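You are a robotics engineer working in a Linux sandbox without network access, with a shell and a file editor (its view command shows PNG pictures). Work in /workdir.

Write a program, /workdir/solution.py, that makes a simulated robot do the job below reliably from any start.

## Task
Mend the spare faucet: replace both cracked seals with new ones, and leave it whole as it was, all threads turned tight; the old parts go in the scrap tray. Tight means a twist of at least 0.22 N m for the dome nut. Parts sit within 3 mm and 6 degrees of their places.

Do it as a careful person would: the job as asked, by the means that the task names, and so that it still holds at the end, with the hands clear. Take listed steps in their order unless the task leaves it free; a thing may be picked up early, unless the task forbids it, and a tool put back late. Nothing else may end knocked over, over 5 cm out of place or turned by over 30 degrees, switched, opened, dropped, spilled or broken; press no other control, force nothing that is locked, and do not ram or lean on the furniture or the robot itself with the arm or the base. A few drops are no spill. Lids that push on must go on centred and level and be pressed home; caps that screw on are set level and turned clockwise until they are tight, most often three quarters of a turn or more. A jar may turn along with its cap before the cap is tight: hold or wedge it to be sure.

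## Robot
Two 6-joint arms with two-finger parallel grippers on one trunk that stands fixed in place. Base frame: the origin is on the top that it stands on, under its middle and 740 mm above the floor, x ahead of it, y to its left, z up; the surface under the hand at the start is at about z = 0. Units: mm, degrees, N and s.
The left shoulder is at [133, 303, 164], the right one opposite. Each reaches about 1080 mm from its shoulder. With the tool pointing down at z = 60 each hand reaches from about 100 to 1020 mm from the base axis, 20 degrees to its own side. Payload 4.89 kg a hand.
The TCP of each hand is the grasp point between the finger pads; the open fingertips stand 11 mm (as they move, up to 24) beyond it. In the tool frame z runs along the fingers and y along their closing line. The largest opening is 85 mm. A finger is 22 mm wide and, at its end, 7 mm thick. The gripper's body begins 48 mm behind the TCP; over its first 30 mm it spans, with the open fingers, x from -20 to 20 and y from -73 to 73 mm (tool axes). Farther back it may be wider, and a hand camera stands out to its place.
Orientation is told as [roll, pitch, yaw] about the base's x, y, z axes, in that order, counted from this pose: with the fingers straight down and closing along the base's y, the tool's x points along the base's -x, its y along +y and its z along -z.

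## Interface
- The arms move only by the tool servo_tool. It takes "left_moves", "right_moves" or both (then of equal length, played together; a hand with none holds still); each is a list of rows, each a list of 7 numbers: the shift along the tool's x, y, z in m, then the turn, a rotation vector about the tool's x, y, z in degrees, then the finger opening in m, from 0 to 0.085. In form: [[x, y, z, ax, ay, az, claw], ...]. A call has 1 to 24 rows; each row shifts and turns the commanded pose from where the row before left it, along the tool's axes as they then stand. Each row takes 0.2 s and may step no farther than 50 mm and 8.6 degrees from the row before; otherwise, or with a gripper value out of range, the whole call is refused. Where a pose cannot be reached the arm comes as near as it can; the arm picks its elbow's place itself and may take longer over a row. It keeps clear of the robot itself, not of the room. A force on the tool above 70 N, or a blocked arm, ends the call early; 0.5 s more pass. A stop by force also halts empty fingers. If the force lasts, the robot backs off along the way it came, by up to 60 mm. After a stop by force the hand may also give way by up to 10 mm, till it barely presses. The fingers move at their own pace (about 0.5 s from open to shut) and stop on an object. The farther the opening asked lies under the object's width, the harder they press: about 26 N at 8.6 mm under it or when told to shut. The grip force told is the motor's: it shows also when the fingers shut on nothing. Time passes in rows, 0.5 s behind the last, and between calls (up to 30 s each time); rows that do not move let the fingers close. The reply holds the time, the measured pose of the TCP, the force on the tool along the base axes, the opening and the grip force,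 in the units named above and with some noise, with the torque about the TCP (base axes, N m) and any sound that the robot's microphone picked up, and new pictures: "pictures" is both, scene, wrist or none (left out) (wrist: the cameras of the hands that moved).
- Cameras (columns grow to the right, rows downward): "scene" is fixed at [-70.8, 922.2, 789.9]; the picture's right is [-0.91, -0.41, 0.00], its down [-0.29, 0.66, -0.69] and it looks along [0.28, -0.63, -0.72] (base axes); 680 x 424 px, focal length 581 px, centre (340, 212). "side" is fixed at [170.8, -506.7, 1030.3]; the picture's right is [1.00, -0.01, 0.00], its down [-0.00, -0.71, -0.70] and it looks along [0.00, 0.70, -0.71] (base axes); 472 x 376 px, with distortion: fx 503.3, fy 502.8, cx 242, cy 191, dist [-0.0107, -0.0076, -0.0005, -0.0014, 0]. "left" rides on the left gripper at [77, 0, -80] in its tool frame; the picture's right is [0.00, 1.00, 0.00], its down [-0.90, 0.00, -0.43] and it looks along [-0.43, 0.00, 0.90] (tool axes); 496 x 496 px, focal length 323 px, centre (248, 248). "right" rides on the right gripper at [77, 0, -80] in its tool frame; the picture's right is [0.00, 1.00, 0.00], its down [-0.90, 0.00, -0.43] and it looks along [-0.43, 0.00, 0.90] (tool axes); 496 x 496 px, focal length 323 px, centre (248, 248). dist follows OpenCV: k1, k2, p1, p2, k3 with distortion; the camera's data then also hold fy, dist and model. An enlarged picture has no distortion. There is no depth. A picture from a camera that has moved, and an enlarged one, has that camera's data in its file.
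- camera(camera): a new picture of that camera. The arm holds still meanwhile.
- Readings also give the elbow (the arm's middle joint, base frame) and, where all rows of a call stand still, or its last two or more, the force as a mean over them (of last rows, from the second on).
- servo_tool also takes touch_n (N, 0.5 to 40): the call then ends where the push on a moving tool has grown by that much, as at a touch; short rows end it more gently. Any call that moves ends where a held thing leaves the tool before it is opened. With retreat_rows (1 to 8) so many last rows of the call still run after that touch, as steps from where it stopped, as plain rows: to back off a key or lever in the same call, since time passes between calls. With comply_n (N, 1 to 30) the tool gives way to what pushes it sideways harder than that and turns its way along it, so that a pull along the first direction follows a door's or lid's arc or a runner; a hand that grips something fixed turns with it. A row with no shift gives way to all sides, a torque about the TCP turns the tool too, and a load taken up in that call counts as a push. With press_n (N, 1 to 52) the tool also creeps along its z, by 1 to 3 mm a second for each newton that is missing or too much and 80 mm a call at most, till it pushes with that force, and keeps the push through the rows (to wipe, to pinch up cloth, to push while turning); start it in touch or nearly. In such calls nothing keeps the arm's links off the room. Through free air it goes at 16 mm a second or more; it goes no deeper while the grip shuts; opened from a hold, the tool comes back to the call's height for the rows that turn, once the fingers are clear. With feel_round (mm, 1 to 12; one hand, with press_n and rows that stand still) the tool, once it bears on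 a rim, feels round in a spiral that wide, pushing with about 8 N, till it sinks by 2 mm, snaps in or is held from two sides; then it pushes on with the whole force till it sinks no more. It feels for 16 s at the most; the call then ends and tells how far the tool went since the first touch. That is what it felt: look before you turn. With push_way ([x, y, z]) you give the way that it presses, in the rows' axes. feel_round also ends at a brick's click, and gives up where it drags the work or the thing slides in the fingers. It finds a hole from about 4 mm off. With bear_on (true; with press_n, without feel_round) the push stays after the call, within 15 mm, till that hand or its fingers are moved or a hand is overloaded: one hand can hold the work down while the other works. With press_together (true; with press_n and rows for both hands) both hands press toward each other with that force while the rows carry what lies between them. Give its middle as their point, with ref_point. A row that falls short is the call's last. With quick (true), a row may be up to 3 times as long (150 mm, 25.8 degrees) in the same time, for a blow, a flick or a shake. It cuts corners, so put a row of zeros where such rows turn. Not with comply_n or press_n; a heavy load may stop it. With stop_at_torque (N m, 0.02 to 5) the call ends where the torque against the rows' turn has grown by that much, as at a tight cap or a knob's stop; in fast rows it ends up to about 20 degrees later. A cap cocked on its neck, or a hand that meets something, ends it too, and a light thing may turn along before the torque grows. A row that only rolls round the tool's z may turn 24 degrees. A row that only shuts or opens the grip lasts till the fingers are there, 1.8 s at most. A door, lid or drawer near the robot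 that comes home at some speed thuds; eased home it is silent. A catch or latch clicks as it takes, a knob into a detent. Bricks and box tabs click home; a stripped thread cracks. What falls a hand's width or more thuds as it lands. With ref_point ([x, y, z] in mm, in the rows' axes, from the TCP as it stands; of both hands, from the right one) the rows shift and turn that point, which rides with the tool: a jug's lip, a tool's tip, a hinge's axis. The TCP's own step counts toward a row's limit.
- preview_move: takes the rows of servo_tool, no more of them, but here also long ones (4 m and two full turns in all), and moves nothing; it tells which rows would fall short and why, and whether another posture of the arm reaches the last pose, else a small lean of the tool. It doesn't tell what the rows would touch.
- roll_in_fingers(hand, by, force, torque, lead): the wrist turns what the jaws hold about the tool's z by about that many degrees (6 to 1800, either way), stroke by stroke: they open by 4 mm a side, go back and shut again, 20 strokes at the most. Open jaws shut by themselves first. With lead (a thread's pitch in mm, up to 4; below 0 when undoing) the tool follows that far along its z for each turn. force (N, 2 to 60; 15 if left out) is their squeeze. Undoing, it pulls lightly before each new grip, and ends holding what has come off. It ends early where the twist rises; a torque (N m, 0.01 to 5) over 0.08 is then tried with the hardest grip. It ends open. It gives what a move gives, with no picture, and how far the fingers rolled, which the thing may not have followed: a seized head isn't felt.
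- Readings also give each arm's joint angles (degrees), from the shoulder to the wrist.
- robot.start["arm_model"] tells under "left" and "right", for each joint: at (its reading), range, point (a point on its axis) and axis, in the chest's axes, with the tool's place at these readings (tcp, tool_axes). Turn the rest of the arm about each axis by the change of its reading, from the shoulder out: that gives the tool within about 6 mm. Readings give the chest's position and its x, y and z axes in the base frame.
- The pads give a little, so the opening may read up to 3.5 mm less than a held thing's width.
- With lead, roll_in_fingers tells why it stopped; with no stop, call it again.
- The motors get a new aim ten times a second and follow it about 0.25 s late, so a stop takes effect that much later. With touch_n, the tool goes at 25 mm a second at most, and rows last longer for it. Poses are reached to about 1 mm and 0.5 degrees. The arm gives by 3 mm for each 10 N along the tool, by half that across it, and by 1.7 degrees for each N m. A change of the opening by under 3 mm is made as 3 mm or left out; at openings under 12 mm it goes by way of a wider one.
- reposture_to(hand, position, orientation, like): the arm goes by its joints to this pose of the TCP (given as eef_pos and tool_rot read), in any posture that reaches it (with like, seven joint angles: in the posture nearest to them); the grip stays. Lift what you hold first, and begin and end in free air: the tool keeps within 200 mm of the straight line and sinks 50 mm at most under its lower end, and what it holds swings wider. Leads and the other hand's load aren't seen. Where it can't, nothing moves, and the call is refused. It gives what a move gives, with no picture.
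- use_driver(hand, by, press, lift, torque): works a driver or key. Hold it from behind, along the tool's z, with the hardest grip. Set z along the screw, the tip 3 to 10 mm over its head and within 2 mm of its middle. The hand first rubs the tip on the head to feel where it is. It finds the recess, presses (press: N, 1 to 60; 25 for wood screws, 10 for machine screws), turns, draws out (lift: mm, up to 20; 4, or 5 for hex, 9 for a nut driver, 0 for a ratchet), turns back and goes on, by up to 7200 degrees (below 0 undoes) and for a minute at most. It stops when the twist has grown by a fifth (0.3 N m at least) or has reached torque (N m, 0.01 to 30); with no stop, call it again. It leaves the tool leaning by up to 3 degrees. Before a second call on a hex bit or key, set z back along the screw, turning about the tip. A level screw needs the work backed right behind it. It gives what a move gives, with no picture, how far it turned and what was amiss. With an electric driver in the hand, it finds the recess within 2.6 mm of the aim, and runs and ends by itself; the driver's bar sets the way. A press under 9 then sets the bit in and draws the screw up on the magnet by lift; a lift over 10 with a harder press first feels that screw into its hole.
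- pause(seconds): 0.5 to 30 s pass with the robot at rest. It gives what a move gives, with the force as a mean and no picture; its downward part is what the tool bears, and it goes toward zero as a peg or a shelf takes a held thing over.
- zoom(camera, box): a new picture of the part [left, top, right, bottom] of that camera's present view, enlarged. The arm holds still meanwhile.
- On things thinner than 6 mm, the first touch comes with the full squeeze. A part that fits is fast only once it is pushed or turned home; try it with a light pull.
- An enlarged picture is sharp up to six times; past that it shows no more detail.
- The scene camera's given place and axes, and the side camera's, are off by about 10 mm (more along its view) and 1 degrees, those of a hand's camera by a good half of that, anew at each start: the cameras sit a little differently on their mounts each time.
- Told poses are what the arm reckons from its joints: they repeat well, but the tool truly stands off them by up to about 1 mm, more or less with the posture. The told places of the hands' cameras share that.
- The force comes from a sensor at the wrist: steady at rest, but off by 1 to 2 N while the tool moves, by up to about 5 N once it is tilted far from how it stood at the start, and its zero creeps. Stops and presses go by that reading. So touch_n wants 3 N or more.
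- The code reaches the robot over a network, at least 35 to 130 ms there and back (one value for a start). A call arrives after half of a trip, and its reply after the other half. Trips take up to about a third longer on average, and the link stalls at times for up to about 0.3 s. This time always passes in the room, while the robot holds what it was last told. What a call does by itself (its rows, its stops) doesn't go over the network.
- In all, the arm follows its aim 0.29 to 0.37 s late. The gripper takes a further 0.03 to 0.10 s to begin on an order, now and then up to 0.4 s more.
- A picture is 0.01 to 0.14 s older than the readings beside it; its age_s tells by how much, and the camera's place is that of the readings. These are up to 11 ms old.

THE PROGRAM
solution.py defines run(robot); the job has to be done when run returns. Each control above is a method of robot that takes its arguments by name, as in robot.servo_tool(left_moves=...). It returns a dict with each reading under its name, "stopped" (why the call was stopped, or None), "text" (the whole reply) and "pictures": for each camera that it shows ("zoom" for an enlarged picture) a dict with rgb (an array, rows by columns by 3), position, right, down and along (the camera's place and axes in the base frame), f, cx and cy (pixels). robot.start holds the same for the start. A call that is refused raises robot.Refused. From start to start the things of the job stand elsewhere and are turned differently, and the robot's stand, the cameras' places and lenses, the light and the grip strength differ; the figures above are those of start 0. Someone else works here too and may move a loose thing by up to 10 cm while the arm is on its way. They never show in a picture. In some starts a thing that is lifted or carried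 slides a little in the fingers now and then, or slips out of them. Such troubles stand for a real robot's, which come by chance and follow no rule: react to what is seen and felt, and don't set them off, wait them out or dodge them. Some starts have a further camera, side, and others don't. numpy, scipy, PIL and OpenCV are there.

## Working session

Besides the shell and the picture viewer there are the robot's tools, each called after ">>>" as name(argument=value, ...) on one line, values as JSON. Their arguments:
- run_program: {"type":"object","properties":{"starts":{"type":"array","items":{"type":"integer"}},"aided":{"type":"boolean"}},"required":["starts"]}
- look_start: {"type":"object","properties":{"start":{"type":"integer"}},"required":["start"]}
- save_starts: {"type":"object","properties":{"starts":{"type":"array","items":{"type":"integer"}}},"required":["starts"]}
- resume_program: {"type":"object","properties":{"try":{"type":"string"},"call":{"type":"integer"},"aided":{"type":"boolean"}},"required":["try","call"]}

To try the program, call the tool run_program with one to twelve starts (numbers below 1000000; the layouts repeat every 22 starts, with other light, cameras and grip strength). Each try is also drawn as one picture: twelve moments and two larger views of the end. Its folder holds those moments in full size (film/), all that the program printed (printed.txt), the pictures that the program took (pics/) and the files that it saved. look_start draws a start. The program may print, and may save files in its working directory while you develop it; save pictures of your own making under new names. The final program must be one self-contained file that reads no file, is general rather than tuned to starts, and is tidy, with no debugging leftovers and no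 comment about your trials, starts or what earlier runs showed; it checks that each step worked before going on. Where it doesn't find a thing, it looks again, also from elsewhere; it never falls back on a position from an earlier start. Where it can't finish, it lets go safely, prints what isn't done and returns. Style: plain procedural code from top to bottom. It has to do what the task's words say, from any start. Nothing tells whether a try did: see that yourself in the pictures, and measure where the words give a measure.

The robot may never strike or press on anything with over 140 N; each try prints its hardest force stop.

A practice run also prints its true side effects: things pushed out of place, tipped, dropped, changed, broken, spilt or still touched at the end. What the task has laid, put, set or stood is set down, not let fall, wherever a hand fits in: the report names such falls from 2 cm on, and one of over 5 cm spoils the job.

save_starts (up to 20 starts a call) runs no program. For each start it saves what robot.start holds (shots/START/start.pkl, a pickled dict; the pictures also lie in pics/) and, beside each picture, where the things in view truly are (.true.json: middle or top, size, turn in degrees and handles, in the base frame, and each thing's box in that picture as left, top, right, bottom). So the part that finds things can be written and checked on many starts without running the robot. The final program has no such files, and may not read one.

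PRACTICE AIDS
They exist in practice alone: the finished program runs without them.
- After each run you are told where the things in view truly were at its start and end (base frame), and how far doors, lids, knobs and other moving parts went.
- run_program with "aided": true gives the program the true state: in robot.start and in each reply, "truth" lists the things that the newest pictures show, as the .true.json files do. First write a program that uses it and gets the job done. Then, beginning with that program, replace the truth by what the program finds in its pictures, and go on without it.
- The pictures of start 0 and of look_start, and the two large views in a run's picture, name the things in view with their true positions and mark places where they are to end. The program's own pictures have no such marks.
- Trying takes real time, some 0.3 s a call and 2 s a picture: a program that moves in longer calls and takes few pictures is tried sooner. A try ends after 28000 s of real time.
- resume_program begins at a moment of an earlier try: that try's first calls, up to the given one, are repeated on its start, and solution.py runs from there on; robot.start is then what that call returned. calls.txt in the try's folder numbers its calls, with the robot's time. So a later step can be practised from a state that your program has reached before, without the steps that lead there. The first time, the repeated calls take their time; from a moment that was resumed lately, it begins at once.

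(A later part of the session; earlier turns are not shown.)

```bash
cd /workdir && cat src/motion.py src/dev.py src/exp0.py src/exp1.py
```

```text
# ---------------------------------------------------------------- moving

def act(name, **arguments):
    S.now = getattr(S.robot, name)(**arguments)


def tool_pose(hand='left'):
    spin = Rotation.from_euler('xyz', S.now[hand + '_tool_rot'], degrees=True).as_matrix()
    return np.array(S.now[hand + '_eef_pos']), spin @ downward(0)


def tool_yaw():
    return bearing(tool_pose()[1][:, 1]) - 90


def force():
    return np.array(S.now['left_ft_force'])


def steps(start, poses):
    """Shift and turn from each pose to the next, in the tool's axes."""
    return [[*(a[1].T @ (b[0] - a[0]) / 1000), *Rotation.from_matrix(a[1].T @ b[1]).as_rotvec(degrees=True)]
            for a, b in zip([start] + poses, poses)]


def play(moves, **options):
    """Play the rows at the present opening. True if a touch or a twist ended them early."""
    for first in range(0, len(moves), 24):
        rows = np.array(moves[first:first + 24], float)
        act('servo_tool', left_moves=[[*row, S.opening / 1000] for row in rows.tolist()], **options)
        for row in rows:
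            S.aim = S.aim[0] + S.aim[1] @ row[:3] * 1000, S.aim[1] @ turn(row[3:], 1)
        trace(options)  # DEV
        point, axes = tool_pose()
        if 'press_n' in options:
            S.aim = shifted(S.aim, (point - S.aim[0]) @ axes[:, 2] * axes[:, 2])
        astray = np.linalg.norm(point - S.aim[0]) > 1.2 or np.abs(axes - S.aim[1]).max() > 0.01
        if S.now['stopped'] or astray and rows[:, :6].any() and np.linalg.norm(force()) < 5:
            S.aim = point, axes
        if 'out of reach' in S.now['text'] or 'blocked' in (S.now['stopped'] or ''):
            S.aim = point, axes
            raise Trouble('the arm could not get there')
        if S.now['stopped']:
            return True
    return False


def fingers(opening):
    S.opening = opening
    play([[0] * 6])


def rest():
    """Stand still for a moment and give the mean force."""
    play([[0] * 6] * 2)
    return force()


def follow(poses, **options):
    """Go through the poses. True if the tool touched something on the way."""
    if min(arm_room(pose) for pose in poses) < min(0, arm_room(S.aim)) - 2:
        raise Trouble('the arm would touch something')
    while play(steps(S.aim, poses), **options):
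        if 'left the tool' not in S.now['stopped']:
            return True
        check_load()
        nearest = int(np.argmin([np.linalg.norm(pose[0] - tool_pose()[0]) for pose in poses]))
        poses = line(S.aim, poses[nearest]) + poses[nearest + 1:]
    return False


def move(pose, step=35.0):
    if follow(line(S.aim, pose, step)):
        raise Trouble('the hand met something')


def feel(pose, push=4.0, step=4.0):
    """Go slowly toward the pose. True if the tool touched something first."""
    return follow(line(S.aim, pose, step), touch_n=push)


def rise(height, step=35.0):
    move(shifted(S.aim, height * Z), step)


def back_off(distance):
    move(drawn_back(S.aim, distance))


def roll(angle, pitch=0.0, step=18.0, **options):
    """Turn about the tool's own axis, clockwise from above, and follow a thread of that pitch."""
    count = int(abs(angle) / (step + 0.01)) + 1
    return play([[0, 0, pitch * angle / 360 / count / 1000, 0, 0, angle / count]] * count, **options)


def check_load():
    """Make sure that what was picked up is still between the fingers."""
    if S.load is not None and not holds(*KINDS[S.load.name].widths):
        name, S.load = S.load.name, None
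        S.places[name].append(at_height(tool_pose()[0], 0))
        raise Trouble(f'the {name} slipped out of the fingers')


def holds(least, most):
    return least < S.now['left_gripper_width'] < most and S.now['left_gripper_force'] > 1.5


def joint_way(start, end):
    """Poses from start to end with all joints turning evenly, close enough together for one row each."""
    first, last = joints_for(start), joints_for(end)
    if first is None or last is None:
        return None
    count = int(np.abs(last - first).max() / 8) + 1
    while True:
        way = [arm_points(first + (last - first) * k / count)[-1] for k in range(1, count)] + [end]
        sizes = np.array(steps(start, way))
        if np.linalg.norm(sizes[:, :3], axis=1).max() < 0.04 and np.linalg.norm(sizes[:, 3:], axis=1).max() < 8.2:
            return way
        count += 1 + count // 6


def travel(goal):
    """Take the lowest way to the goal that keeps clear of the room and of the arm itself."""
    start, load = S.aim, S.load and S.load.shape
    needed = min(2 * MARGIN, clearance(start, S.opening, load=load), clearance(goal, S.opening, load=load)) - 2
    best, widest = None, min(needed, 0) - 0.1
    for height, slant in product((0, 120, 170, 220, 280, 340, 420), (False, True)):
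        ends = [shifted(pose, (-pose[1][:, 2] if slant else Z) * max(0, height - pose[0][2])) for pose in (start, goal)]
        way = joint_way(*ends)
        if way is None:
            continue
        way = line(start, ends[0]) + way + line(ends[1], goal)
        room = min(clearance(pose, S.opening, load=load) for pose in way)
        if room > widest:
            best, widest = way, room
        if widest >= needed:
            break
    if best is None:
        raise Trouble('there is no clear way for the arm')
    if follow(best):
        raise Trouble('the hand met something on its way')
    check_load()


def roomiest(options, room, enough=3 * MARGIN):
    """The first of the options that has enough room, else the one with most."""
    best, widest = None, MARGIN / 2
    for option in options:
        free = room(option)
        if free >= enough:
            return option
        if free > widest:
            best, widest = option, free
    if best is None:
        raise Trouble('there is no room for the hand')
    return best


def yaws_from_here(spacing=15):
    """All yaws of the tool: first the nearest to its present one, and after a failure others."""
    now = tool_yaw() + 50 * S.failures
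    return sorted(range(-180, 180, spacing), key=lambda yaw: abs(wrap(yaw - now)))


def clear_sweep(room):
    """Least and greatest yaw of the longest sweep of the tool that has room all along."""
    yaws = np.arange(-180, 180, 5)
    free = np.tile([room(yaw) > MARGIN for yaw in yaws], 2)
    best, length = (0, 0), 0
    for index, clear in enumerate(free):
        length = length + 1 if clear else 0
        if length - 1 > (best[1] - best[0]) / 5:
            best = (5 * (index - length + 1) - 180, 5 * index - 180)
    return best


def park_right_arm():
    start = tool_pose('right')
    base = np.array(S.now['chest position']) + S.robot.start['arm_model']['right']['point'][0]
    high = at_height(start[0], max(start[0][2], 430)), start[1]
    way = line(start, high, 45) + line(high, (at_height(base + [330, 60, 0], high[0][2]), start[1]), 45)
    act('servo_tool', right_moves=[[*map(float, step), 0.085] for step in steps(start, way)][:24])


def unfold_left_arm():
    """Where the arm starts bent over backward, fold it up above its base and swing it round behind."""
    joints, usual = np.delete(S.now['left_joint angles'], 2), joints_for(tool_pose())
    if usual is not None and abs(usual[0] - joints[0]) < 10:
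        return
    folded, front = np.array([joints[0], -40, 80, 40, 90, joints[5]]), np.array([0, -40, 80, 40, 90, 0])
    stations = [*np.linspace(joints, folded, 3)[1:], *np.linspace(folded, front, 5)[1:], [0, -25, 85, 60, 90, 0]]
    for station in stations:
        point, axes = arm_points(station)[-1]
        angles = Rotation.from_matrix(axes @ downward(0)).as_euler('xyz', degrees=True)
        act('reposture_to', hand='left', position=point.tolist(), orientation=angles.tolist(),
            like=np.insert(np.array(station, float), 2, 0).tolist())
        S.aim = tool_pose()
        log('reposture', S.now['left_joint angles'], S.now['stopped'])  # DEV


# ---- DEV
import pickle
np.set_printoptions(precision=1, suppress=True, linewidth=200)
TRACE = open('trace.txt', 'w')
def plain(v):
    if isinstance(v, (float, np.floating)): return '%.2f' % v
    if isinstance(v, np.ndarray): return str(np.round(v, 1).tolist())
    if isinstance(v, (list, tuple)): return '[' + ', '.join(map(plain, v)) + ']'
    if isinstance(v, dict): return '{' + ', '.join(f'{k}: {plain(x)}' for k, x in v.items()) + '}'
    return str(v)
def log(*a):
    TRACE.write('# ' + ' '.join(map(plain, a)) + '\n'); TRACE.flush()
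def trace(options):
    n = S.now
    TRACE.write(f"{n['time_s']} p{n['left_eef_pos']} r{n['left_tool_rot']} F{n['left_ft_force']} T{n['left_torque']} w{n['left_gripper_width']}/{n['left_gripper_force']} q{n['left_joint angles'][0]} e{np.round(tool_pose()[0] - S.aim[0], 1).tolist()} {options or ''} {(n['stopped'] or '')[:70]}"
                + ''.join(' | ' + l[:150] for l in n['text'].split('\n') if not l.startswith(('time_s', 'left_', 'right_', 'chest', 'left joints', 'stopped', 'right joints'))) + '\n'); TRACE.flush()
def named(T, name):
    return [t for t in T if t['name'] == name]
KEPT = []
def keep(reply):
    picture = {k: v for k, v in reply['pictures']['left'].items() if k != 'rgb'}
    KEPT.append(dict(picture=picture, pose=tool_pose(), opening=S.now['left_gripper_width'], truth=reply.get('truth', []),
                     mount=S.mount_error.copy(), room=dict(S.room), time=S.now['time_s']))
    pickle.dump(KEPT, open('views.pkl', 'wb'))
    log('view', len(KEPT) - 1, tool_pose()[0])
TRUE_NAMES = {'new seal': 'seal', 'old seal': 'cracked seal', 'nut': 'dome nut', 'spout': 'swivel spout', 'tray': 'fix scrap'}
def true_place(name, near):
    T = [t for k in KEPT[-2:] for t in named(k['truth'], TRUE_NAMES[name])]
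    if not T: return ''
    t = min(T, key=lambda t: flat_distance(t.get('centre', t.get('top')), near))
    return 'TRUE', t.get('centre', t.get('top')), t['yaw'], t.get('tilt')


def resume(robot, run, k=-1):
    K = pickle.load(open('/workdir/' + run + '/views.pkl', 'rb'))
    S.robot, S.now, S.load, S.room = robot, robot.start, None, dict(K[k]['room'])
    S.opening = robot.start['left_gripper_width']; S.places = defaultdict(list); S.views = []; S.failures = 0
    S.mount_error = K[k]['mount']; S.bare = np.ones(len(TABLE_CELLS), bool) & (TABLE_CELLS[:, 0] < 650) & (TABLE_CELLS[:, 1] < 880)
    S.shoulder = np.array([60, 420, 164.1]); S.post = at_height(S.room['post'][0], 0)
    S.aim = tool_pose(); S.home = -114.

def thing(name, near=None):
    T = named(S.robot.camera(camera='left')['truth'], name)
    if near is not None: T = sorted(T, key=lambda t: np.linalg.norm(np.subtract(t['centre'], near)))
    return T[0] if T else None

def tip(name, origin, yaw, roll_from, roll_to, tilt=-43, flip=90):
    kind = KINDS[name]
    options = [(y, f) for y in (yaws_from_here() if roll_from == 0 else [yaw]) for f in (flip, -flip)]
    pose_for = lambda o: within(lying(name, origin, o[0], roll_from), hold_on(name, tilt - roll_from, o[1]))
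    o = roomiest(options, lambda o: min(clearance(drawn_back(pose_for(o), b), 56, (name,)) for b in (0, 60)))
    fingers(kind.opening); travel(drawn_back(pose_for(o), 60)); come_astride(pose_for(o)); fingers(kind.squeeze)
    load = load_of(name, hold_on(name, tilt - roll_from, o[1])); load.roll = roll_to; lift_load(load); park()
def run(robot):
    resume(robot, 'runs/062_start0'); note_spout(-45., 75); fingers(54)
    S.places['nut'].append(np.array([410., 523, 0]))
    def once():
        fit = find('nut')
        t = named(KEPT[-1]['truth'], 'dome nut')[0]; print(t['tilt'], fit.roll, round(fit.yaw - t['yaw']), end=' | ')
        if fit.roll == 0:
            return tip('nut', fit.origin, fit.yaw, 0, 90)
        if fit.roll == 90 and k < 6:
            fit.origin = fit.origin + turn(Z, fit.yaw) @ [0, -18, 0]; fit.yaw += 180
        roll_over('nut', fit)
    for k in range(9):
        attempt('once', once)
    print(named(robot.camera(camera='left')['truth'], 'dome nut'))
```

```bash
cd /workdir && cat src/sight.py
```

```text
# ---------------------------------------------------------------- the hand camera

def camera_frame(view, error=None):
    """Place and axes of the hand camera at a view, set right by the error of its mount."""
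    error = S.mount_error if error is None else error
    return view.place + view.axes @ error[:3], view.axes @ turn(error[3:], 1)


def project(view, points, error=None):
    """Pixels (column + i row) at which a view shows points, and pixels to the mm there."""
    place, axes = camera_frame(view, error)
    local = (points - place) @ axes
    scale = view.focal / np.maximum(local[..., 2], 1.0)
    return (local[..., 0] + 1j * local[..., 1]) * scale + view.centre, scale


def unproject(view, pixel, height):
    place, axes = camera_frame(view)
    ray = axes @ [(pixel - view.centre).real, (pixel - view.centre).imag, view.focal]
    return place + ray * (height - place[2]) / ray[2]


def sample(image, pixels, order=1):
    return map_coordinates(image, [pixels.imag, pixels.real], order=order)


def blurred(image, width):
    return gaussian_filter(image, (width, width, 0)[:image.ndim])


def tints(view, points):
    """The log colours at these points, counted from the grey of the table."""
    pixels = project(view, points)[0]
    return np.column_stack([sample(view.light[..., channel], pixels) for channel in range(3)]) - view.grey


def view_of(picture, pose, opening):
    """A picture with its log colours, the part that the arm leaves free, and its edges (angles doubled)."""
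    view = SimpleNamespace(place=np.array(picture['position']), focal=picture['f'],
                           axes=np.column_stack([picture['right'], picture['down'], picture['along']]),
                           centre=picture['cx'] + 1j * picture['cy'] - (0.5 + 0.5j),
                           light=blurred(np.log(picture['rgb'].astype(np.float32) + 20), 0.8))
    joints, (tips, body) = joints_for(pose), hand_shape(opening)
    own = np.vstack([placed(tips + [0, 0, 0, 4], *pose), placed(body[:4], *pose)]
                    + ([] if joints is None else [arm_shape(joints)[0]]))
    view.free = np.ones(view.light.shape[:2], np.float32)
    for pixel, scale, radius in zip(*project(view, own[:, :3]), own[:, 3]):
        if scale < 10:
            cv2.circle(view.free, (int(pixel.real), int(pixel.imag)), int(radius * scale), 0, -1)
    view.grey = np.median(view.light[view.free > 0], axis=0)
    slope = np.gradient(view.light, axis=1) + 1j * np.gradient(view.light, axis=0)
    view.contrast = (np.abs(slope) ** 2).sum(axis=2)
    view.edges = view.free * (slope ** 2).sum(axis=2) / (view.contrast + 20 * np.quantile(view.contrast, 0.3) + 1e-6)
    return view


def note_bare_table(view):
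    """Mark the cells of the table that a view sees steeply from above as bare or not."""
    pixels = project(view, TABLE_CELLS)[0]
    rays = TABLE_CELLS - view.place
    seen = (sample(view.free, pixels, 0) > 0) & (np.hypot(rays[:, 0], rays[:, 1]) < 0.75 * view.place[2])
    S.bare[seen] = sample(maximum_filter(view.contrast, 3), pixels[seen], 0) < 0.008


def bare_table(body):
    under = (cdist(TABLE_CELLS[:, :2], body[:, :2]) < body[:, 3]).any(axis=1)
    return under.any() and S.bare[under].mean() > 0.97


def take_view():
    reply = S.robot.camera(camera='left')
    keep(reply)  # DEV
    view = view_of(reply['pictures']['left'], tool_pose(), S.now['left_gripper_width'])
    note_bare_table(view)
    return view


def look_at(target, distance, yaw=None, tilt=0, apart=(), swing=180):
    """Take a view of the target, about at this yaw and tilt, away from some other views and within a swing."""
    def room(option):
        axes = downward(option[0], CAMERA_LEAN + option[1])
        camera = target - distance * axes @ turn(Y, -CAMERA_LEAN)[:, 2]
        pose = camera - axes @ CAMERA_PLACE, axes
        joints = joints_for(pose)
        if joints is None or -joints[0] > swing or any(
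                np.linalg.norm(camera - view.place) < 0.3 * distance for view in apart):
            return -1
        poses[option] = pose
        hidden = gap(balls(target + 10 * Z, camera, 15), np.vstack([arm_shape(joints)[0], S.room['mast']])) < 0
        return -1 if hidden else clearance(pose, S.opening, load=S.load and S.load.shape)
    poses, yaw = {}, tool_yaw() if yaw is None else yaw
    options = sorted(product(range(-180, 180, 15), range(-45, 46, 15)),
                     key=lambda option: abs(wrap(option[0] - yaw)) / 8 + abs(option[1] - tilt))
    travel(poses[roomiest(options, room)])
    return take_view()


# ---------------------------------------------------------------- fitting outlines to edges

def match(view, edges, outline, origins, order=1):
    """How well the edges of a view follow the outline at each of the origins, from 0 to 1."""
    points = origins[..., None, :] + outline[:, :3]
    pixels, scale = project(view, points)
    way = project(view, points + outline[:, 3:6])[0] - pixels
    way /= np.abs(way) + 1e-9
    return -(sample(edges, pixels + 1j * way * scale * outline[:, 6], order) * way.conj() ** 2).real.mean(axis=-1)


def softened(view, near, step):
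    """The edges of a view, spread so that a search in these steps near a point does not miss them."""
    return blurred(view.edges, max(0.8, 0.45 * step * view.focal / np.linalg.norm(view.place - near)))


def minimum(cost, start, step):
    simplex = start + step * (np.eye(len(start) + 1, len(start)) - 0.25)
    return minimize(cost, start, method='Nelder-Mead', options=dict(initial_simplex=simplex, xatol=step / 15, fatol=1)).x


def refine(views, outline, origin, yaw, step=4.0, turning=True):
    """Shift and turn an outline, in ever finer steps, to where it fits best."""
    def score(x):
        shape = turned(outline, turn(Z, yaw + lever * x[2]))
        return np.mean([match(view, edges, shape, origin + x * [1, 1, 0]) for view, edges in zip(views, fields)])
    lever, best = np.degrees(turning / np.linalg.norm(outline[:, :2], axis=1).mean()), np.zeros(3)
    for size in np.geomspace(step, 1.5, 2 + int(step / 8)):
        fields = [softened(view, origin, size) for view in views]
        best = minimum(lambda x: -score(x), best, size)
    return SimpleNamespace(origin=origin + best * [1, 1, 0], yaw=yaw + lever * best[2], score=score(best))


def places_round(centre, reach, step):
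    span = np.arange(-reach, reach + 1, step)
    return np.array([[centre[0] + x, centre[1] + y, 0.0] for x, y in product(span, span)])


def search(views, outline, origins, step, yaws, count):
    """The best few fits of an outline that begin at any of these origins and yaws, the best first."""
    scores = np.zeros((len(yaws), len(origins)))
    for view in views:
        edges = softened(view, origins.mean(axis=0), step)
        seen = sample(view.free, project(view, origins + outline[:, 2].mean() * Z)[0], 0) > 0
        for row, yaw in zip(scores, yaws):
            row[seen] += match(view, edges, turned(outline, turn(Z, yaw)), origins[seen], 0)
    fits = []
    while len(fits) < count and scores.max() > 0:
        row, column = np.unravel_index(scores.argmax(), scores.shape)
        fits.append(refine(views, outline, origins[column], yaws[row], step, turning=len(yaws) > 1))
        scores[:, np.linalg.norm(origins - origins[column], axis=1) < max(20, 2.5 * step)] = 0
    return sorted(fits, key=lambda fit: -fit.score)


# ---------------------------------------------------------------- finding the loose things

def has_colour_of(name, view, fit):
    if name == 'tray':
        return np.quantile(tints(view, fit.origin + circle(40, TRAY_FLOOR)[:, :3]) @ RED, 0.7) > 0.35
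    foot, axes = lying(name, fit.origin, fit.yaw, fit.roll)
    wall = np.vstack([circle((RING_RADIUS + RING_BORE) / 2, height, 24)[:, :3] for height in (5, RING_HEIGHT)])
    wall, table = tints(view, foot + wall @ axes.T), tints(view, fit.origin + circle(RING_RADIUS + 12, 0)[:, :3])
    brown = np.quantile(wall @ YELLOW, 0.75) > 0.11
    black = not brown and np.median(wall) - np.median(table) < -0.45
    return {'new seal': black, 'old seal': brown, 'nut': not black and not brown, 'spout': True}[name]


def darkest(views, origin):
    """Where a black seal covers the darkest pixels. Shadows mislead this less than they do its edges."""
    def brightness(shift):
        return sum(sample(view.light[..., 1], project(view, origin + [*shift, 0] + body)[0]).mean() for view in views)
    body = np.vstack([circle(radius, height, 24)[:, :3] for radius in (14.5, 17) for height in (2, 5, 8)])
    return origin + [*minimum(brightness, np.zeros(2), 3), 0]


def is_open(name, places):
    """Whether nothing else that is known stands at these places, and they are near enough to belong to this job."""
    others = [shape for other, shape in S.room.items() if other not in (name, 'tray')]
    others = np.vstack(others + [[[*S.shoulder, 66]]])
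    others = others[others[:, 2] - others[:, 3] < 60]
    free = (cdist(places[:, :2], others[:, :2]) - others[:, 3]).min(axis=1) > 2
    return free & (flat_distance(places.T, S.post) < 680)


def sightings(name, views, centre, reach, rolls=(0,)):
    """The places within reach of the centre at which the views show such a thing, the likeliest first."""
    kind, fits = KINDS[name], []
    origins = places_round(centre, reach, kind.step)
    origins = origins[is_open(name, origins)]
    for roll in rolls if len(origins) else ():
        foot, axes = lying(name, roll=roll)
        outline = turned(kind.lies[roll].outline, axes, foot)
        size = np.linalg.norm(outline[:, :2], axis=1).mean()
        yaws = (0,) if size < 30 and roll != 90 else np.arange(0, 360, np.degrees(1.3 * kind.step / size))
        for fit in search(views, outline, origins, kind.step, yaws, 3 + int(reach / 30)):
            fit.outline, fit.roll, fit.worth = outline, roll, fit.score / kind.lies[roll].score
            fit.middle = fit.origin + turn(Z, fit.yaw) @ outline[:, :3].mean(axis=0)
            fits.append(fit)
    fits.sort(key=lambda fit: -fit.worth - 0.6 * (fit.roll != 0 and name == 'nut'))
    log('  sight', name, [(f.origin[:2].round().tolist(), round(float(f.yaw)), f.roll, round(float(f.score), 2), int(has_colour_of(name, views[0], f)), int(is_open(name, f.middle[None])[0])) for f in fits[:3]])  # DEV
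    return [fit for fit in fits if fit.worth > 1 and has_colour_of(name, views[0], fit) and is_open(name, fit.middle[None])]


def look_round(guess):
    """Views of the table from ever new sides: first at the guess, then round it, then all over."""
    views = []
    around = [guess + 200 * heading(way) for way in range(0, 360, 60)]
    for index, target in enumerate([guess] * 3 + around + 2 * [at_height(place, 0) for place in SWEEP]):
        try:
            views = views[-6:] + [look_at(target, 430 if index else 340, apart=views)]
        except Trouble:
            get_clear()
            continue
        yield views[-1]


def locate(name, guess, wanted):
    """Find a loose thing, and measure its place and the way it lies in two close views."""
    tried, rolls = [], list(KINDS[name].lies)
    for view in look_round(at_height(guess, 0)):
        found = sightings(name, [view], unproject(view, view.centre, 0), int(0.6 * view.place[2]), rolls)
        for rough in sorted(found, key=lambda fit: flat_distance(fit.origin, guess) > 25)[:3]:
            if not wanted(rough) or sum(flat_distance(rough.middle, place) < 15 for place in tried) > 1:
                continue
            tried.append(rough.middle)
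            try:
                close = [look_at(rough.middle, 250)]
                close.append(look_at(rough.middle, 250, rough.yaw + 90 if name == 'spout' else None, -15, close))
            except Trouble:
                get_clear()
                close = [view]
            for fit in sightings(name, close, rough.origin, 6 * KINDS[name].step, rolls)[:1]:
                fit.views = close
                if name == 'new seal' and fit.roll == 0:
                    fit.origin = darkest(close, fit.origin)
                log('located', name, fit.origin, fit.yaw, fit.roll, fit.score, true_place(name, fit.origin))  # DEV
                return fit
    raise Trouble(f'the {name} is nowhere to be seen')


def find(name, wanted=lambda fit: True):
    """Look for a loose thing, beginning where it was last known to be."""
    fit = locate(name, S.places[name].pop() if S.places[name] else S.post, wanted)
    note_loose(name, fit.origin, fit.yaw, fit.roll)
    return fit


def check_still_there(name, fit):
    """Look again from where the hand is, to make sure that a thing has not been moved."""
    view = take_view()
    again = refine([view], fit.outline, fit.origin, fit.yaw, turning=False)
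    share = sample(view.free, project(view, fit.origin + fit.outline[:, :3] @ turn(Z, fit.yaw).T)[0]).mean()
    log('again', name, again.origin - fit.origin, again.score, share)  # DEV
    if again.score < 0.6 * KINDS[name].lies[fit.roll].score * share:
        raise Trouble(f'the {name} is no longer where it was')


# ---------------------------------------------------------------- the first look round

def cap_spots(view, colour):
    """Pixels of the spots of a cap's size that have more of a colour than all round them."""
    size = CAP_RADIUS * view.focal / np.linalg.norm(view.place - unproject(view, view.centre, CAP_HEIGHT))
    tint = (view.light @ colour).astype(np.float32)
    span = np.arange(-int(1.8 * size), int(1.8 * size) + 1)
    offsets = span + 1j * span[:, None]
    smooth = blurred(tint, 0.4 * size)
    excess = (smooth - cv2.dilate(smooth, (abs(abs(offsets) - 1.7 * size) < 0.7).astype(np.uint8))) * view.free
    spots = []
    for row, column in np.argwhere((excess == maximum_filter(excess, len(span))) & (excess > 0.16)):
        pixels = column + 1j * row + offsets[abs(offsets) < 1.5 * size]
        inside = sample(tint, pixels) > smooth[row, column] - 0.6 * excess[row, column]
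        if inside.any():
            spots.append(pixels[inside].mean())
    return spots


def spot_caps(views):
    """The blue and the red cap of the faucet's handles: the pair that most views show at the right distance."""
    pairs = np.array([[unproject(view, blue, CAP_HEIGHT), unproject(view, red, CAP_HEIGHT)] for view in views
                      for blue, red in product(cap_spots(view, BLUE), cap_spots(view, RED))]).reshape(-1, 2, 3)
    pairs = pairs[np.abs(np.linalg.norm(pairs[:, 1] - pairs[:, 0], axis=1) - 2 * CAP_REACH) < 12]
    alike = cdist(pairs.reshape(-1, 6), pairs.reshape(-1, 6)) < 45
    if len(pairs) == 0 or alike.sum(axis=1).max() < 2:
        raise Trouble('the faucet is nowhere to be seen')
    return pairs[alike[alike.sum(axis=1).argmax()]].mean(axis=0)


def measure_faucet(views):
    """Fit the places of the caps and the error of the camera's mount to all views."""
    def misfit(x):
        caps = x[6:].reshape(2, 3)
        misses = np.array([project(view, caps[cap], x[:6])[0] - spot for view, cap, spot in sights])
        return np.concatenate([misses.real, misses.imag, x[:3] / 15, x[3:6] / 1.5, caps[:, 2] - CAP_HEIGHT,
                               [np.linalg.norm(caps[1] - caps[0]) - 2 * CAP_REACH]])
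    spots = [(view, cap, spot) for view in views for cap in (0, 1) for spot in cap_spots(view, (BLUE, RED)[cap])]
    guess = np.append(S.mount_error, spot_caps(views))
    for gate in (22, 8, 3):
        expected = [project(view, guess[6:].reshape(2, 3)[cap], guess[:6]) for view, cap, _ in spots]
        sights = [spot for spot, (pixel, scale) in zip(spots, expected) if abs(spot[2] - pixel) < gate * scale]
        if len(sights) < 4:
            raise Trouble('the faucet is not seen well enough')
        guess = least_squares(misfit, guess, loss='soft_l1', f_scale=0.5).x
    S.mount_error, (blue, red) = guess[:6], guess[6:].reshape(2, 3)
    S.post = at_height((blue + red) / 2, 0)
    note_faucet(S.post, heading(bearing(red - blue)))
    log('faucet', len(sights), guess)  # DEV
    measure_spout(views)


def fit_on_post(views, outline, heights, dips):
    """The yaw, height and dip at which an outline of the spout fits best on the post, and the score of that fit."""
    middles = S.post + np.outer(np.add(heights, HUB_HEIGHT / 2), Z)
    outline, options = turned(outline, np.eye(3), -HUB_HEIGHT / 2 * Z), list(product(range(-180, 180), dips))
    fields = [softened(view, middles[0], 2) for view in views]
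    scores = np.array([np.mean([match(view, edges, turned(outline, turn(Z, yaw) @ turn(Y, dip)), middles)
                                for view, edges in zip(views, fields)], axis=0) for yaw, dip in options])
    best, level = np.unravel_index(scores.argmax(), scores.shape)
    log('spout', options[best], heights[level], scores.max())  # DEV
    return SimpleNamespace(yaw=options[best][0], dip=options[best][1], height=heights[level], score=scores.max())


def measure_spout(views):
    """Find the yaw of the spout that is at home on its post."""
    fit = fit_on_post(views, wire(TUBE[1:6], 8, TUBE_RADIUS), [HUB_FOOT], [0])
    if fit.score < 0.1:
        raise Trouble('the spout is not to be seen')
    note_spout(fit.yaw)


def measure_leaflet(views):
    """Find the leaflet that leans behind the work, to keep the arm off it."""
    outline, extra = wire(LEAFLET[[0, 1, 2, 3, 0]], 30), []
    for _ in range(3):
        fit = search(views + extra, outline, places_round([450, 380], 300, 12), 12, range(-135, -44, 3), 12)[0]
        extra.append(look_at(fit.origin + 110 * Z, 480, 0, -15, extra, SAFE_SWING))
        again = refine(extra[-1:], outline, fit.origin, fit.yaw)
        log('leaflet', fit.origin, fit.yaw, fit.score, again.score)  # DEV
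        if again.score > 0.38:
            break
    corners = fit.origin + LEAFLET @ turn(Z, fit.yaw).T
    S.room['leaflet'] = np.vstack([balls(foot, top, 14, 20) for foot, top in zip(np.linspace(corners[0], corners[1], 22),
                                                                                 np.linspace(corners[3], corners[2], 22))])


def survey():
    """Look over the table from high up, with the shoulder kept off the work, and then closely at the faucet."""
    S.room['leaflet'] = balls([540, -600, 110], [540, 900, 110], 180)
    rise(max(0, 380 - S.aim[0][2]))
    for place in SWEEP:
        S.views.append(look_at(at_height(place, 50), 470, apart=S.views, swing=SAFE_SWING))
    measure_faucet(S.views)
    measure_leaflet(S.views)
    close = []
    for yaw, tilt, distance in ((0, 15, 300), (-90, 15, 240), (180, -15, 250), (120, -15, 300), (60, 0, 240)):
        close.append(look_at(S.post + 70 * Z, distance, yaw, tilt))
    measure_faucet(S.views + close)
    for name, count in (('tray', 1), ('new seal', 2)):
        fits = [fit for view in S.views for fit in sightings(name, [view], unproject(view, view.centre, 0), 300)]
        places = []
        for fit in sorted(fits, key=lambda fit: -fit.score):
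            if all(flat_distance(fit.origin, place) > 30 for place in places):
                places.append(fit.origin)
        S.places[name] = places[:count][::-1]
    log('places', S.places)  # DEV
```

```bash
cd /workdir && sed -n 1,420p src/task.py
```

```text
# ---------------------------------------------------------------- carrying and setting down

def hold_on(name, tilt=0, flip=0, lean=0, reach=17, point=None):
    """The tool's pose in a thing's frame: astride its grip point, tilted about its x axis and leaned along it."""
    kind = KINDS[name]
    axes = turn(Y, -kind.slope) @ turn(X, tilt) @ turn(Y, lean) @ downward(flip)
    return (kind.grip if point is None else point) - reach * axes[:, 2], axes


def usual_hold(name, roll=0):
    """The hold with which a thing is taken up from the table, as it lies at this roll."""
    kind = KINDS[name]
    if roll:
        return hold_on(name, np.sign(roll) * kind.lies[roll].tilts[0] - roll, kind.flips[0])
    return S.spout_hold if name == 'spout' else (23.5 * Z, downward(0))


def load_of(name, hold=None):
    """A thing in the fingers: its shape in the tool's frame, and the roll and hold with which it is set down."""
    hold = hold or usual_hold(name)
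    return SimpleNamespace(name=name, shape=placed(KINDS[name].shape, *inverse(hold)), roll=0, hold=hold)


def lift_load(load, step=15):
    """Lift what the fingers have closed on."""
    S.load = load
    S.room.pop(load.name, None)
    del S.places[load.name][-1:]
    check_load()
    rise(50, step)
    check_load()


def release():
    width, S.load = S.now['left_gripper_width'], None
    fingers(width + 5)
    fingers(width + 13)


def lay_down(pose, slack):
    """Set the load down where it touches, not more than the slack above the pose, and draw the open hand off it."""
    travel(shifted(pose, 50 * Z))
    move(shifted(pose, 24 * Z), 20)
    touched = feel(shifted(pose, 8 * Z), 4, 4) or feel(shifted(pose, -30 * Z), 3, 2)
    if tool_pose()[0][2] > pose[0][2] + 4:
        touched = feel(shifted(pose, -15 * Z), 9, 2)
    check_load()
    log('laid at', tool_pose()[0][2] - pose[0][2])  # DEV
    if not touched or tool_pose()[0][2] > pose[0][2] + slack:
        raise Trouble(f'the {S.load.name} did not come to rest')
    name = S.load.name
    release()
    if 'seal' in name:
        fingers(44)
    back_off(50)


def park():
    """Set the load down on bare table near the faucet, where the hand has room to take it up again."""
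    def room(option):
        frame = lying(load.name, *option, load.roll)
        body = placed(KINDS[load.name].shape, *frame) + [0, 0, 0, 22]
        apart = gap(body, things) - 10
        if apart < MARGIN or not bare_table(body):
            return -1
        poses = [within(frame, hold) for hold in (load.hold, usual_hold(load.name, load.roll))]
        return min(apart, *(clearance(shifted(pose, up * Z), 54) + 30 * (pose[1][2, 2] > -0.9)
                            for pose in poses for up in (0, 60)))
    load, yaws = S.load, yaws_from_here(30)
    things = np.vstack(list(S.room.values()) + [[[*place, 35]] for place in S.places['new seal']])
    spot, yaw = roomiest([(S.post + reach * heading(way), yaw) for reach in range(140, 400, 30)
                          for way in range(105, -106, -15) for yaw in yaws], room, 45)
    log('park', load.name, spot, yaw)  # DEV
    S.bare[np.linalg.norm(TABLE_CELLS - spot, axis=1) < 25] = False
    lay_down(within(lying(load.name, spot, yaw, load.roll), load.hold), 24)
    note_loose(load.name, spot, yaw, load.roll)


def come_astride(pose):
    """From some way back, bring the open fingers down both sides of a thing."""
    move(drawn_back(pose, 32))
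    if feel(pose, 5, 5) and np.linalg.norm(tool_pose()[0] - pose[0]) > 4:
        raise Trouble('the fingers came down on something')


def roll_over(name, fit):
    """Take up a fallen thing with a tilted hand, and set it down almost a quarter turn nearer to upright.
    Where there is no room for that hand, the thing is only carried to a better place."""
    def pose_for(tilt, lean, yaw, flip):
        return within(lying(name, fit.origin, yaw, fit.roll), hold_on(name, side * tilt - fit.roll, flip, lean))
    kind, lie, side = KINDS[name], KINDS[name].lies[fit.roll], np.sign(fit.roll)
    yaws = yaws_from_here() if fit.roll == 180 else [fit.yaw]
    tilt, lean, _, flip = option = roomiest(
        product((lie.tilts[0], 15, 0, -15), (0, 15, -15), yaws, kind.flips),
        lambda option: min(clearance(drawn_back(pose_for(*option), back), kind.opening, (name,)) for back in (0, 60)),
        MARGIN)
    log('roll over', option)  # DEV
    fingers(kind.opening)
    travel(drawn_back(pose_for(*option), 60))
    come_astride(pose_for(*option))
    fingers(kind.squeeze)
    load = load_of(name, hold_on(name, side * tilt - fit.roll, flip, lean))
    load.roll = fit.roll
    if tilt == lie.tilts[0]:
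        load.roll, load.hold = lie.onto, hold_on(name, side * lie.tilts[1] - lie.onto, flip, lean)
    lift_load(load)
    park()


def find_upright(name, wanted=lambda fit: True):
    for _ in range(5):
        fit = find(name, wanted)
        if fit.roll == 0:
            return fit
        roll_over(name, fit)
    raise Trouble(f'the {name} does not stay upright')


def table_grip(point, height, opening, ignore=(), leans=(0,), reach=0.0):
    """A pose with room for the hand, in which the point 'reach' beyond the TCP is at this height over the place."""
    def room(pose):
        return min(clearance(shifted(pose, up * Z), opening, ignore) for up in (0, 50, 80))
    for lean in leans:
        axes = [downward(yaw, sign * lean) for yaw in yaws_from_here() for sign in ((1, -1) if lean else (1,))]
        poses = [(at_height(point, height) - reach * frame[:, 2], frame) for frame in axes]
        if lean == leans[-1] or max(map(room, poses)) > MARGIN:
            return roomiest(poses, room, 4 * MARGIN)


def get_clear():
    """After a mishap, set down what is held and take the open hand out of the way."""
    for _ in range(3):
        with suppress(Trouble, S.robot.Refused):
            check_load()
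            if S.load:
                rise(max(0, STUD_TOP + 70 - S.aim[0][2]), 8)
                park()
    with suppress(Trouble, S.robot.Refused):
        if S.load:
            S.places[S.load.name].append(at_height(S.aim[0], 0))
            feel((at_height(S.aim[0], 15), S.aim[1]), 4, 5)
    with suppress(Trouble, S.robot.Refused):
        if S.now['left_gripper_force'] > 1.5 or S.load:
            release()
        if S.aim[0][2] < 200:
            back_off(50)
            rise(max(0, 230 - S.aim[0][2]))


# ---------------------------------------------------------------- at the post

def axis_grip(height, yaw, lean=0.0):
    """The pose with the fingertips at this height and the pads, 8 mm from their ends, on the post's axis."""
    axes = downward(yaw, lean)
    return at_height(S.post, height + 8) - (fingertip(40) - 8) * axes[:, 2], axes


def ring_axes(seat, across=None):
    """Upright tool axes with room to take the fingers down the post to this seat, closing across a line if given."""
    def room(axes):
        return min(clearance((at_height(S.post, height), axes), 46, ('post', 'faucet'))
                   for height in (seat + 21, seat + 50, STUD_TOP + 50))
    options = [downward(yaw) for yaw in yaws_from_here()]
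    if across is not None:
        options.sort(key=lambda axes: abs(axes[:, 1] @ across))
    outward = np.cross(Z, heading(bearing(S.post - S.shoulder)))
    return roomiest([turn(outward, lean) @ axes for lean in (0, 2, 4) for axes in options], room, 14)


def come_over(pose):
    travel(shifted(pose, (STUD_TOP + 55 - pose[0][2]) * Z))
    move(shifted(pose, (STUD_TOP + 45 - pose[0][2]) * Z))


def come_round(pose):
    """Bring the open fingers down round the post."""
    come_over(pose)
    if feel(pose, 8, 5):
        raise Trouble('the fingers did not pass down the post')


def leave_post():
    move((at_height(S.aim[0], STUD_TOP + 55), S.aim[1]))


def feel_stack(seat, push=4.0):
    """The height at which the fingertips, straddling the post, come down on what lies round it."""
    fingers(29)
    feel((at_height(S.post, seat - 5 + fingertip(29)), S.aim[1]), push, 4)
    height = tool_pose()[0][2] - fingertip(29)
    log('stack', height)  # DEV
    rise(5)
    return height


def stack_height(seat):
    """How high the parts on the post reach, where that is not below the seat."""
    come_over((S.post, ring_axes(seat)))
    height = feel_stack(seat)
    leave_post()
    return height


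def grip_fixed(least, most):
    """Grip something that is fixed, and give way to it along the closing line."""
    free = rest()
    fingers(0)
    for _ in range(4):
        push = (rest() - free) @ S.aim[1][:, 1]
        if abs(push) < 1.5:
            break
        play([[0, np.clip(push / 7, -3, 3) / 1000, 0, 0, 0, 0]])
    if not holds(least, most):
        raise Trouble('the fingers found no hold on the faucet')


def centre_on_stud():
    """Touch the stud from four sides with what hangs round it, and end midway."""
    point, axes = tool_pose()
    for way in (heading(tool_yaw() + 90), heading(tool_yaw())):
        ends = []
        for side in (1, -1):
            feel((point + side * 7 * way, axes), 3, 1)
            ends.append((tool_pose()[0] - point) @ way)
        log('probe', ends)  # DEV
        point = point + np.mean(ends) * way
        move((point, axes), 2)


def slide_home(height):
    """Take what hangs round the post down it till the tool is at this height. True if it got there."""
    for push in (5, 6, 9, 12):
        feel((at_height(S.aim[0], height - 3), S.aim[1]), push, 3.5)
        log('slid to', tool_pose()[0][2] - height)  # DEV
        if tool_pose()[0][2] < height + 3.5:
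            return True
        rise(3)
        centre_on_stud()
    return False


# ---------------------------------------------------------------- the nut

def grip_nut():
    """Grip the nut on its thread, and learn from that where the post is."""
    grip_fixed(37, 43)
    across = at_height(S.aim[1][:, 1], 0)
    S.post = S.post + (tool_pose()[0] - S.post) @ across * across
    log('post', S.post)  # DEV


def leaned_sweep():
    """The least lean of the tool that lets it turn the nut with the spout at home, and the yaws of that stroke."""
    best = 0, 0, 0
    for lean in (0, 12, -12, 20, -20, 26, -26, 32, -32, 38, -38):
        low, high = clear_sweep(lambda yaw: min(
            clearance(shifted(axis_grip(NUT_FOOT, yaw, lean), up * Z), 54, ('post',)) for up in (0, 50)))
        if high - low > best[2] - best[1]:
            best = lean, low, high
        if high - low >= 60:
            break
    lean, low, high = best
    if high - low < 20:
        raise Trouble('there is no room to turn the nut')
    spare = max(0, high - low - 60) / 2
    return lean, low + spare, high - spare


def swing(angle, pitch=0.0, step=3.0, **options):
    """Turn the tool about the post's axis, anticlockwise from above, and follow a thread of that pitch."""
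    angles = np.linspace(0, angle, int(abs(angle) / step) + 2)[1:]
    return follow([swung(S.aim, S.post, part, pitch * part / 360) for part in angles], **options)


def twist_on_post():
    """The twist about the post's axis that the tool bears."""
    push = rest()
    return S.now['left_torque'][2] + np.cross(tool_pose()[0] - S.post, push)[2] / 1000


def loosen_nut():
    """Ease the nut till the spout can swivel under it."""
    lean, low, high = leaned_sweep()
    log('loosen', lean, low, high)  # DEV
    fingers(62)
    turned = 0
    come_round(axis_grip(NUT_FOOT, low, lean))
    for _ in range(8):
        grip_nut()
        swing(high - low, THREAD_PITCH)
        twists = [abs(twist_on_post()) for _ in range(3)]
        log('twist', twists)  # DEV
        turned += high - low
        fingers(54)
        if turned >= 100 and max(twists) < 0.2:
            return leave_post()
        swing(low - high, step=8)
    raise Trouble('the nut does not come loose')


def nut_sweep():
    """The range of yaws in which the upright hand can turn the nut."""
    low, high = clear_sweep(lambda yaw: clearance(axis_grip(NUT_FOOT + 1, yaw), 54, ('post',)))
    spare = max(0, high - low - 216) / 2
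    if high - low < 40:
        raise Trouble('there is no room to turn the nut')
    return low + spare, high - spare


def wind_to(yaw, sweep, height):
    """Open the fingers round the nut and roll them to a new yaw within the sweep."""
    fingers(54)
    middle = np.mean(sweep)
    roll(wrap(tool_yaw() - middle) + middle - yaw)
    move(axis_grip(height, yaw))


def unscrew_nut():
    low, high = sweep = nut_sweep()
    height = NUT_FOOT + 0.5
    fingers(60)
    come_round(axis_grip(height, low + min(90, high - low)))
    grip_nut()
    for _ in range(int(2000 / (high - low))):
        wind_to(low, sweep, height)
        grip_nut()
        roll(low - high, THREAD_PITCH)
        height += THREAD_PITCH * (high - low) / 360
        if not feel(shifted(S.aim, 4 * Z), 5, 1):
            return lift_load(load_of('nut'), 8)
    raise Trouble('the nut does not come off')


def nut_top():
    """The height at which the shut fingertips come down on the dome."""
    pose = at_height(S.post, NUT_FOOT + NUT_HEIGHT + fingertip(0)), ring_axes(UPPER_SEAT)
    come_over(pose)
    fingers(0)
    if not feel(shifted(pose, -6 * Z), 4, 1):
        raise Trouble('the nut is not on the post')
    height = tool_pose()[0][2] - fingertip(0)
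    log('nut top', height, force())  # DEV
    leave_post()
    return height


def take_nut_off():
    if S.failures and stack_height(UPPER_SEAT) < STUD_TOP:
        return find('nut')
    unscrew_nut()
    park()


def fetch_nut():
    """Take the nut from the table, with a first grip across the second to bring it to the middle of the pads."""
    def room(yaws):
        return min(clearance((at_height(fit.origin, height), downward(yaw)), 60, ('nut',))
                   for yaw in np.linspace(*yaws, 5) for height in (23.5, 85))
    fit = find_upright('nut')
    first, second = roomiest([(yaw, yaw + way) for way in (90, -90, 60, -60, 0) for yaw in yaws_from_here()], room)
    pose = within(lying('nut', fit.origin, first), usual_hold('nut'))
    fingers(60)
    travel(drawn_back(pose, 60))
    check_still_there('nut', fit)
    come_astride(pose)
    fingers(36)
    fingers(60)
    roll(first - second)
    fingers(25)
    lift_load(load_of('nut'))


def run_nut_down(angle, sweep):
    """Turn the nut that the fingers hold on the stud by this angle, in strokes from the high end of the sweep."""
    low, high = sweep
    while angle > 0:
        stuck = roll(min(angle, high - low), press_n=4, stop_at_torque=0.2)
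        log('stroke', tool_pose()[0], S.now['left_torque'], force(), bool(S.now['stopped']))  # DEV
        angle = 0 if stuck else angle - (high - low)
        if angle > 0:
            wind_to(high, sweep, max(tool_pose()[0][2] - fingertip(40), NUT_FOOT + 0.5))
            fingers(0)
    fingers(54)
    leave_post()


def put_nut_on():
    """Run the nut down to about where it was eased to, so that the spout can still swivel."""
    if S.failures and stack_height(UPPER_SEAT) > STUD_TOP:
        take_nut_off()
    fetch_nut()
    sweep = nut_sweep()
    pose = axis_grip(NUT_FOOT + 0.5, sweep[1])
    travel(shifted(pose, 40 * Z))
    move(shifted(pose, 18 * Z))
    feel(pose, 4, 1.5)
    log('nut met the stud at', tool_pose()[0] - pose[0])  # DEV
    check_load()
    if tool_pose()[0][2] > pose[0][2] + 10:
        raise Trouble('the nut does not go over the stud')
    S.load, proud = None, 3.0
    for _ in range(4):
        run_nut_down(360 * (proud - 0.4) / THREAD_PITCH, sweep)
        proud = nut_top() - S.eased_top
        if proud < 0.9:
            return
        fingers(54)
        come_round(shifted(pose, proud * Z))
        grip_nut()
    raise Trouble('the nut does not run down its thread')


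def tighten_nut():
    """Turn the nut in strokes till it has withstood the twist asked for three times."""
    lean, low, high = leaned_sweep()
    fingers(54)
    come_round(axis_grip(NUT_FOOT, high, lean))
    firm = 0
```

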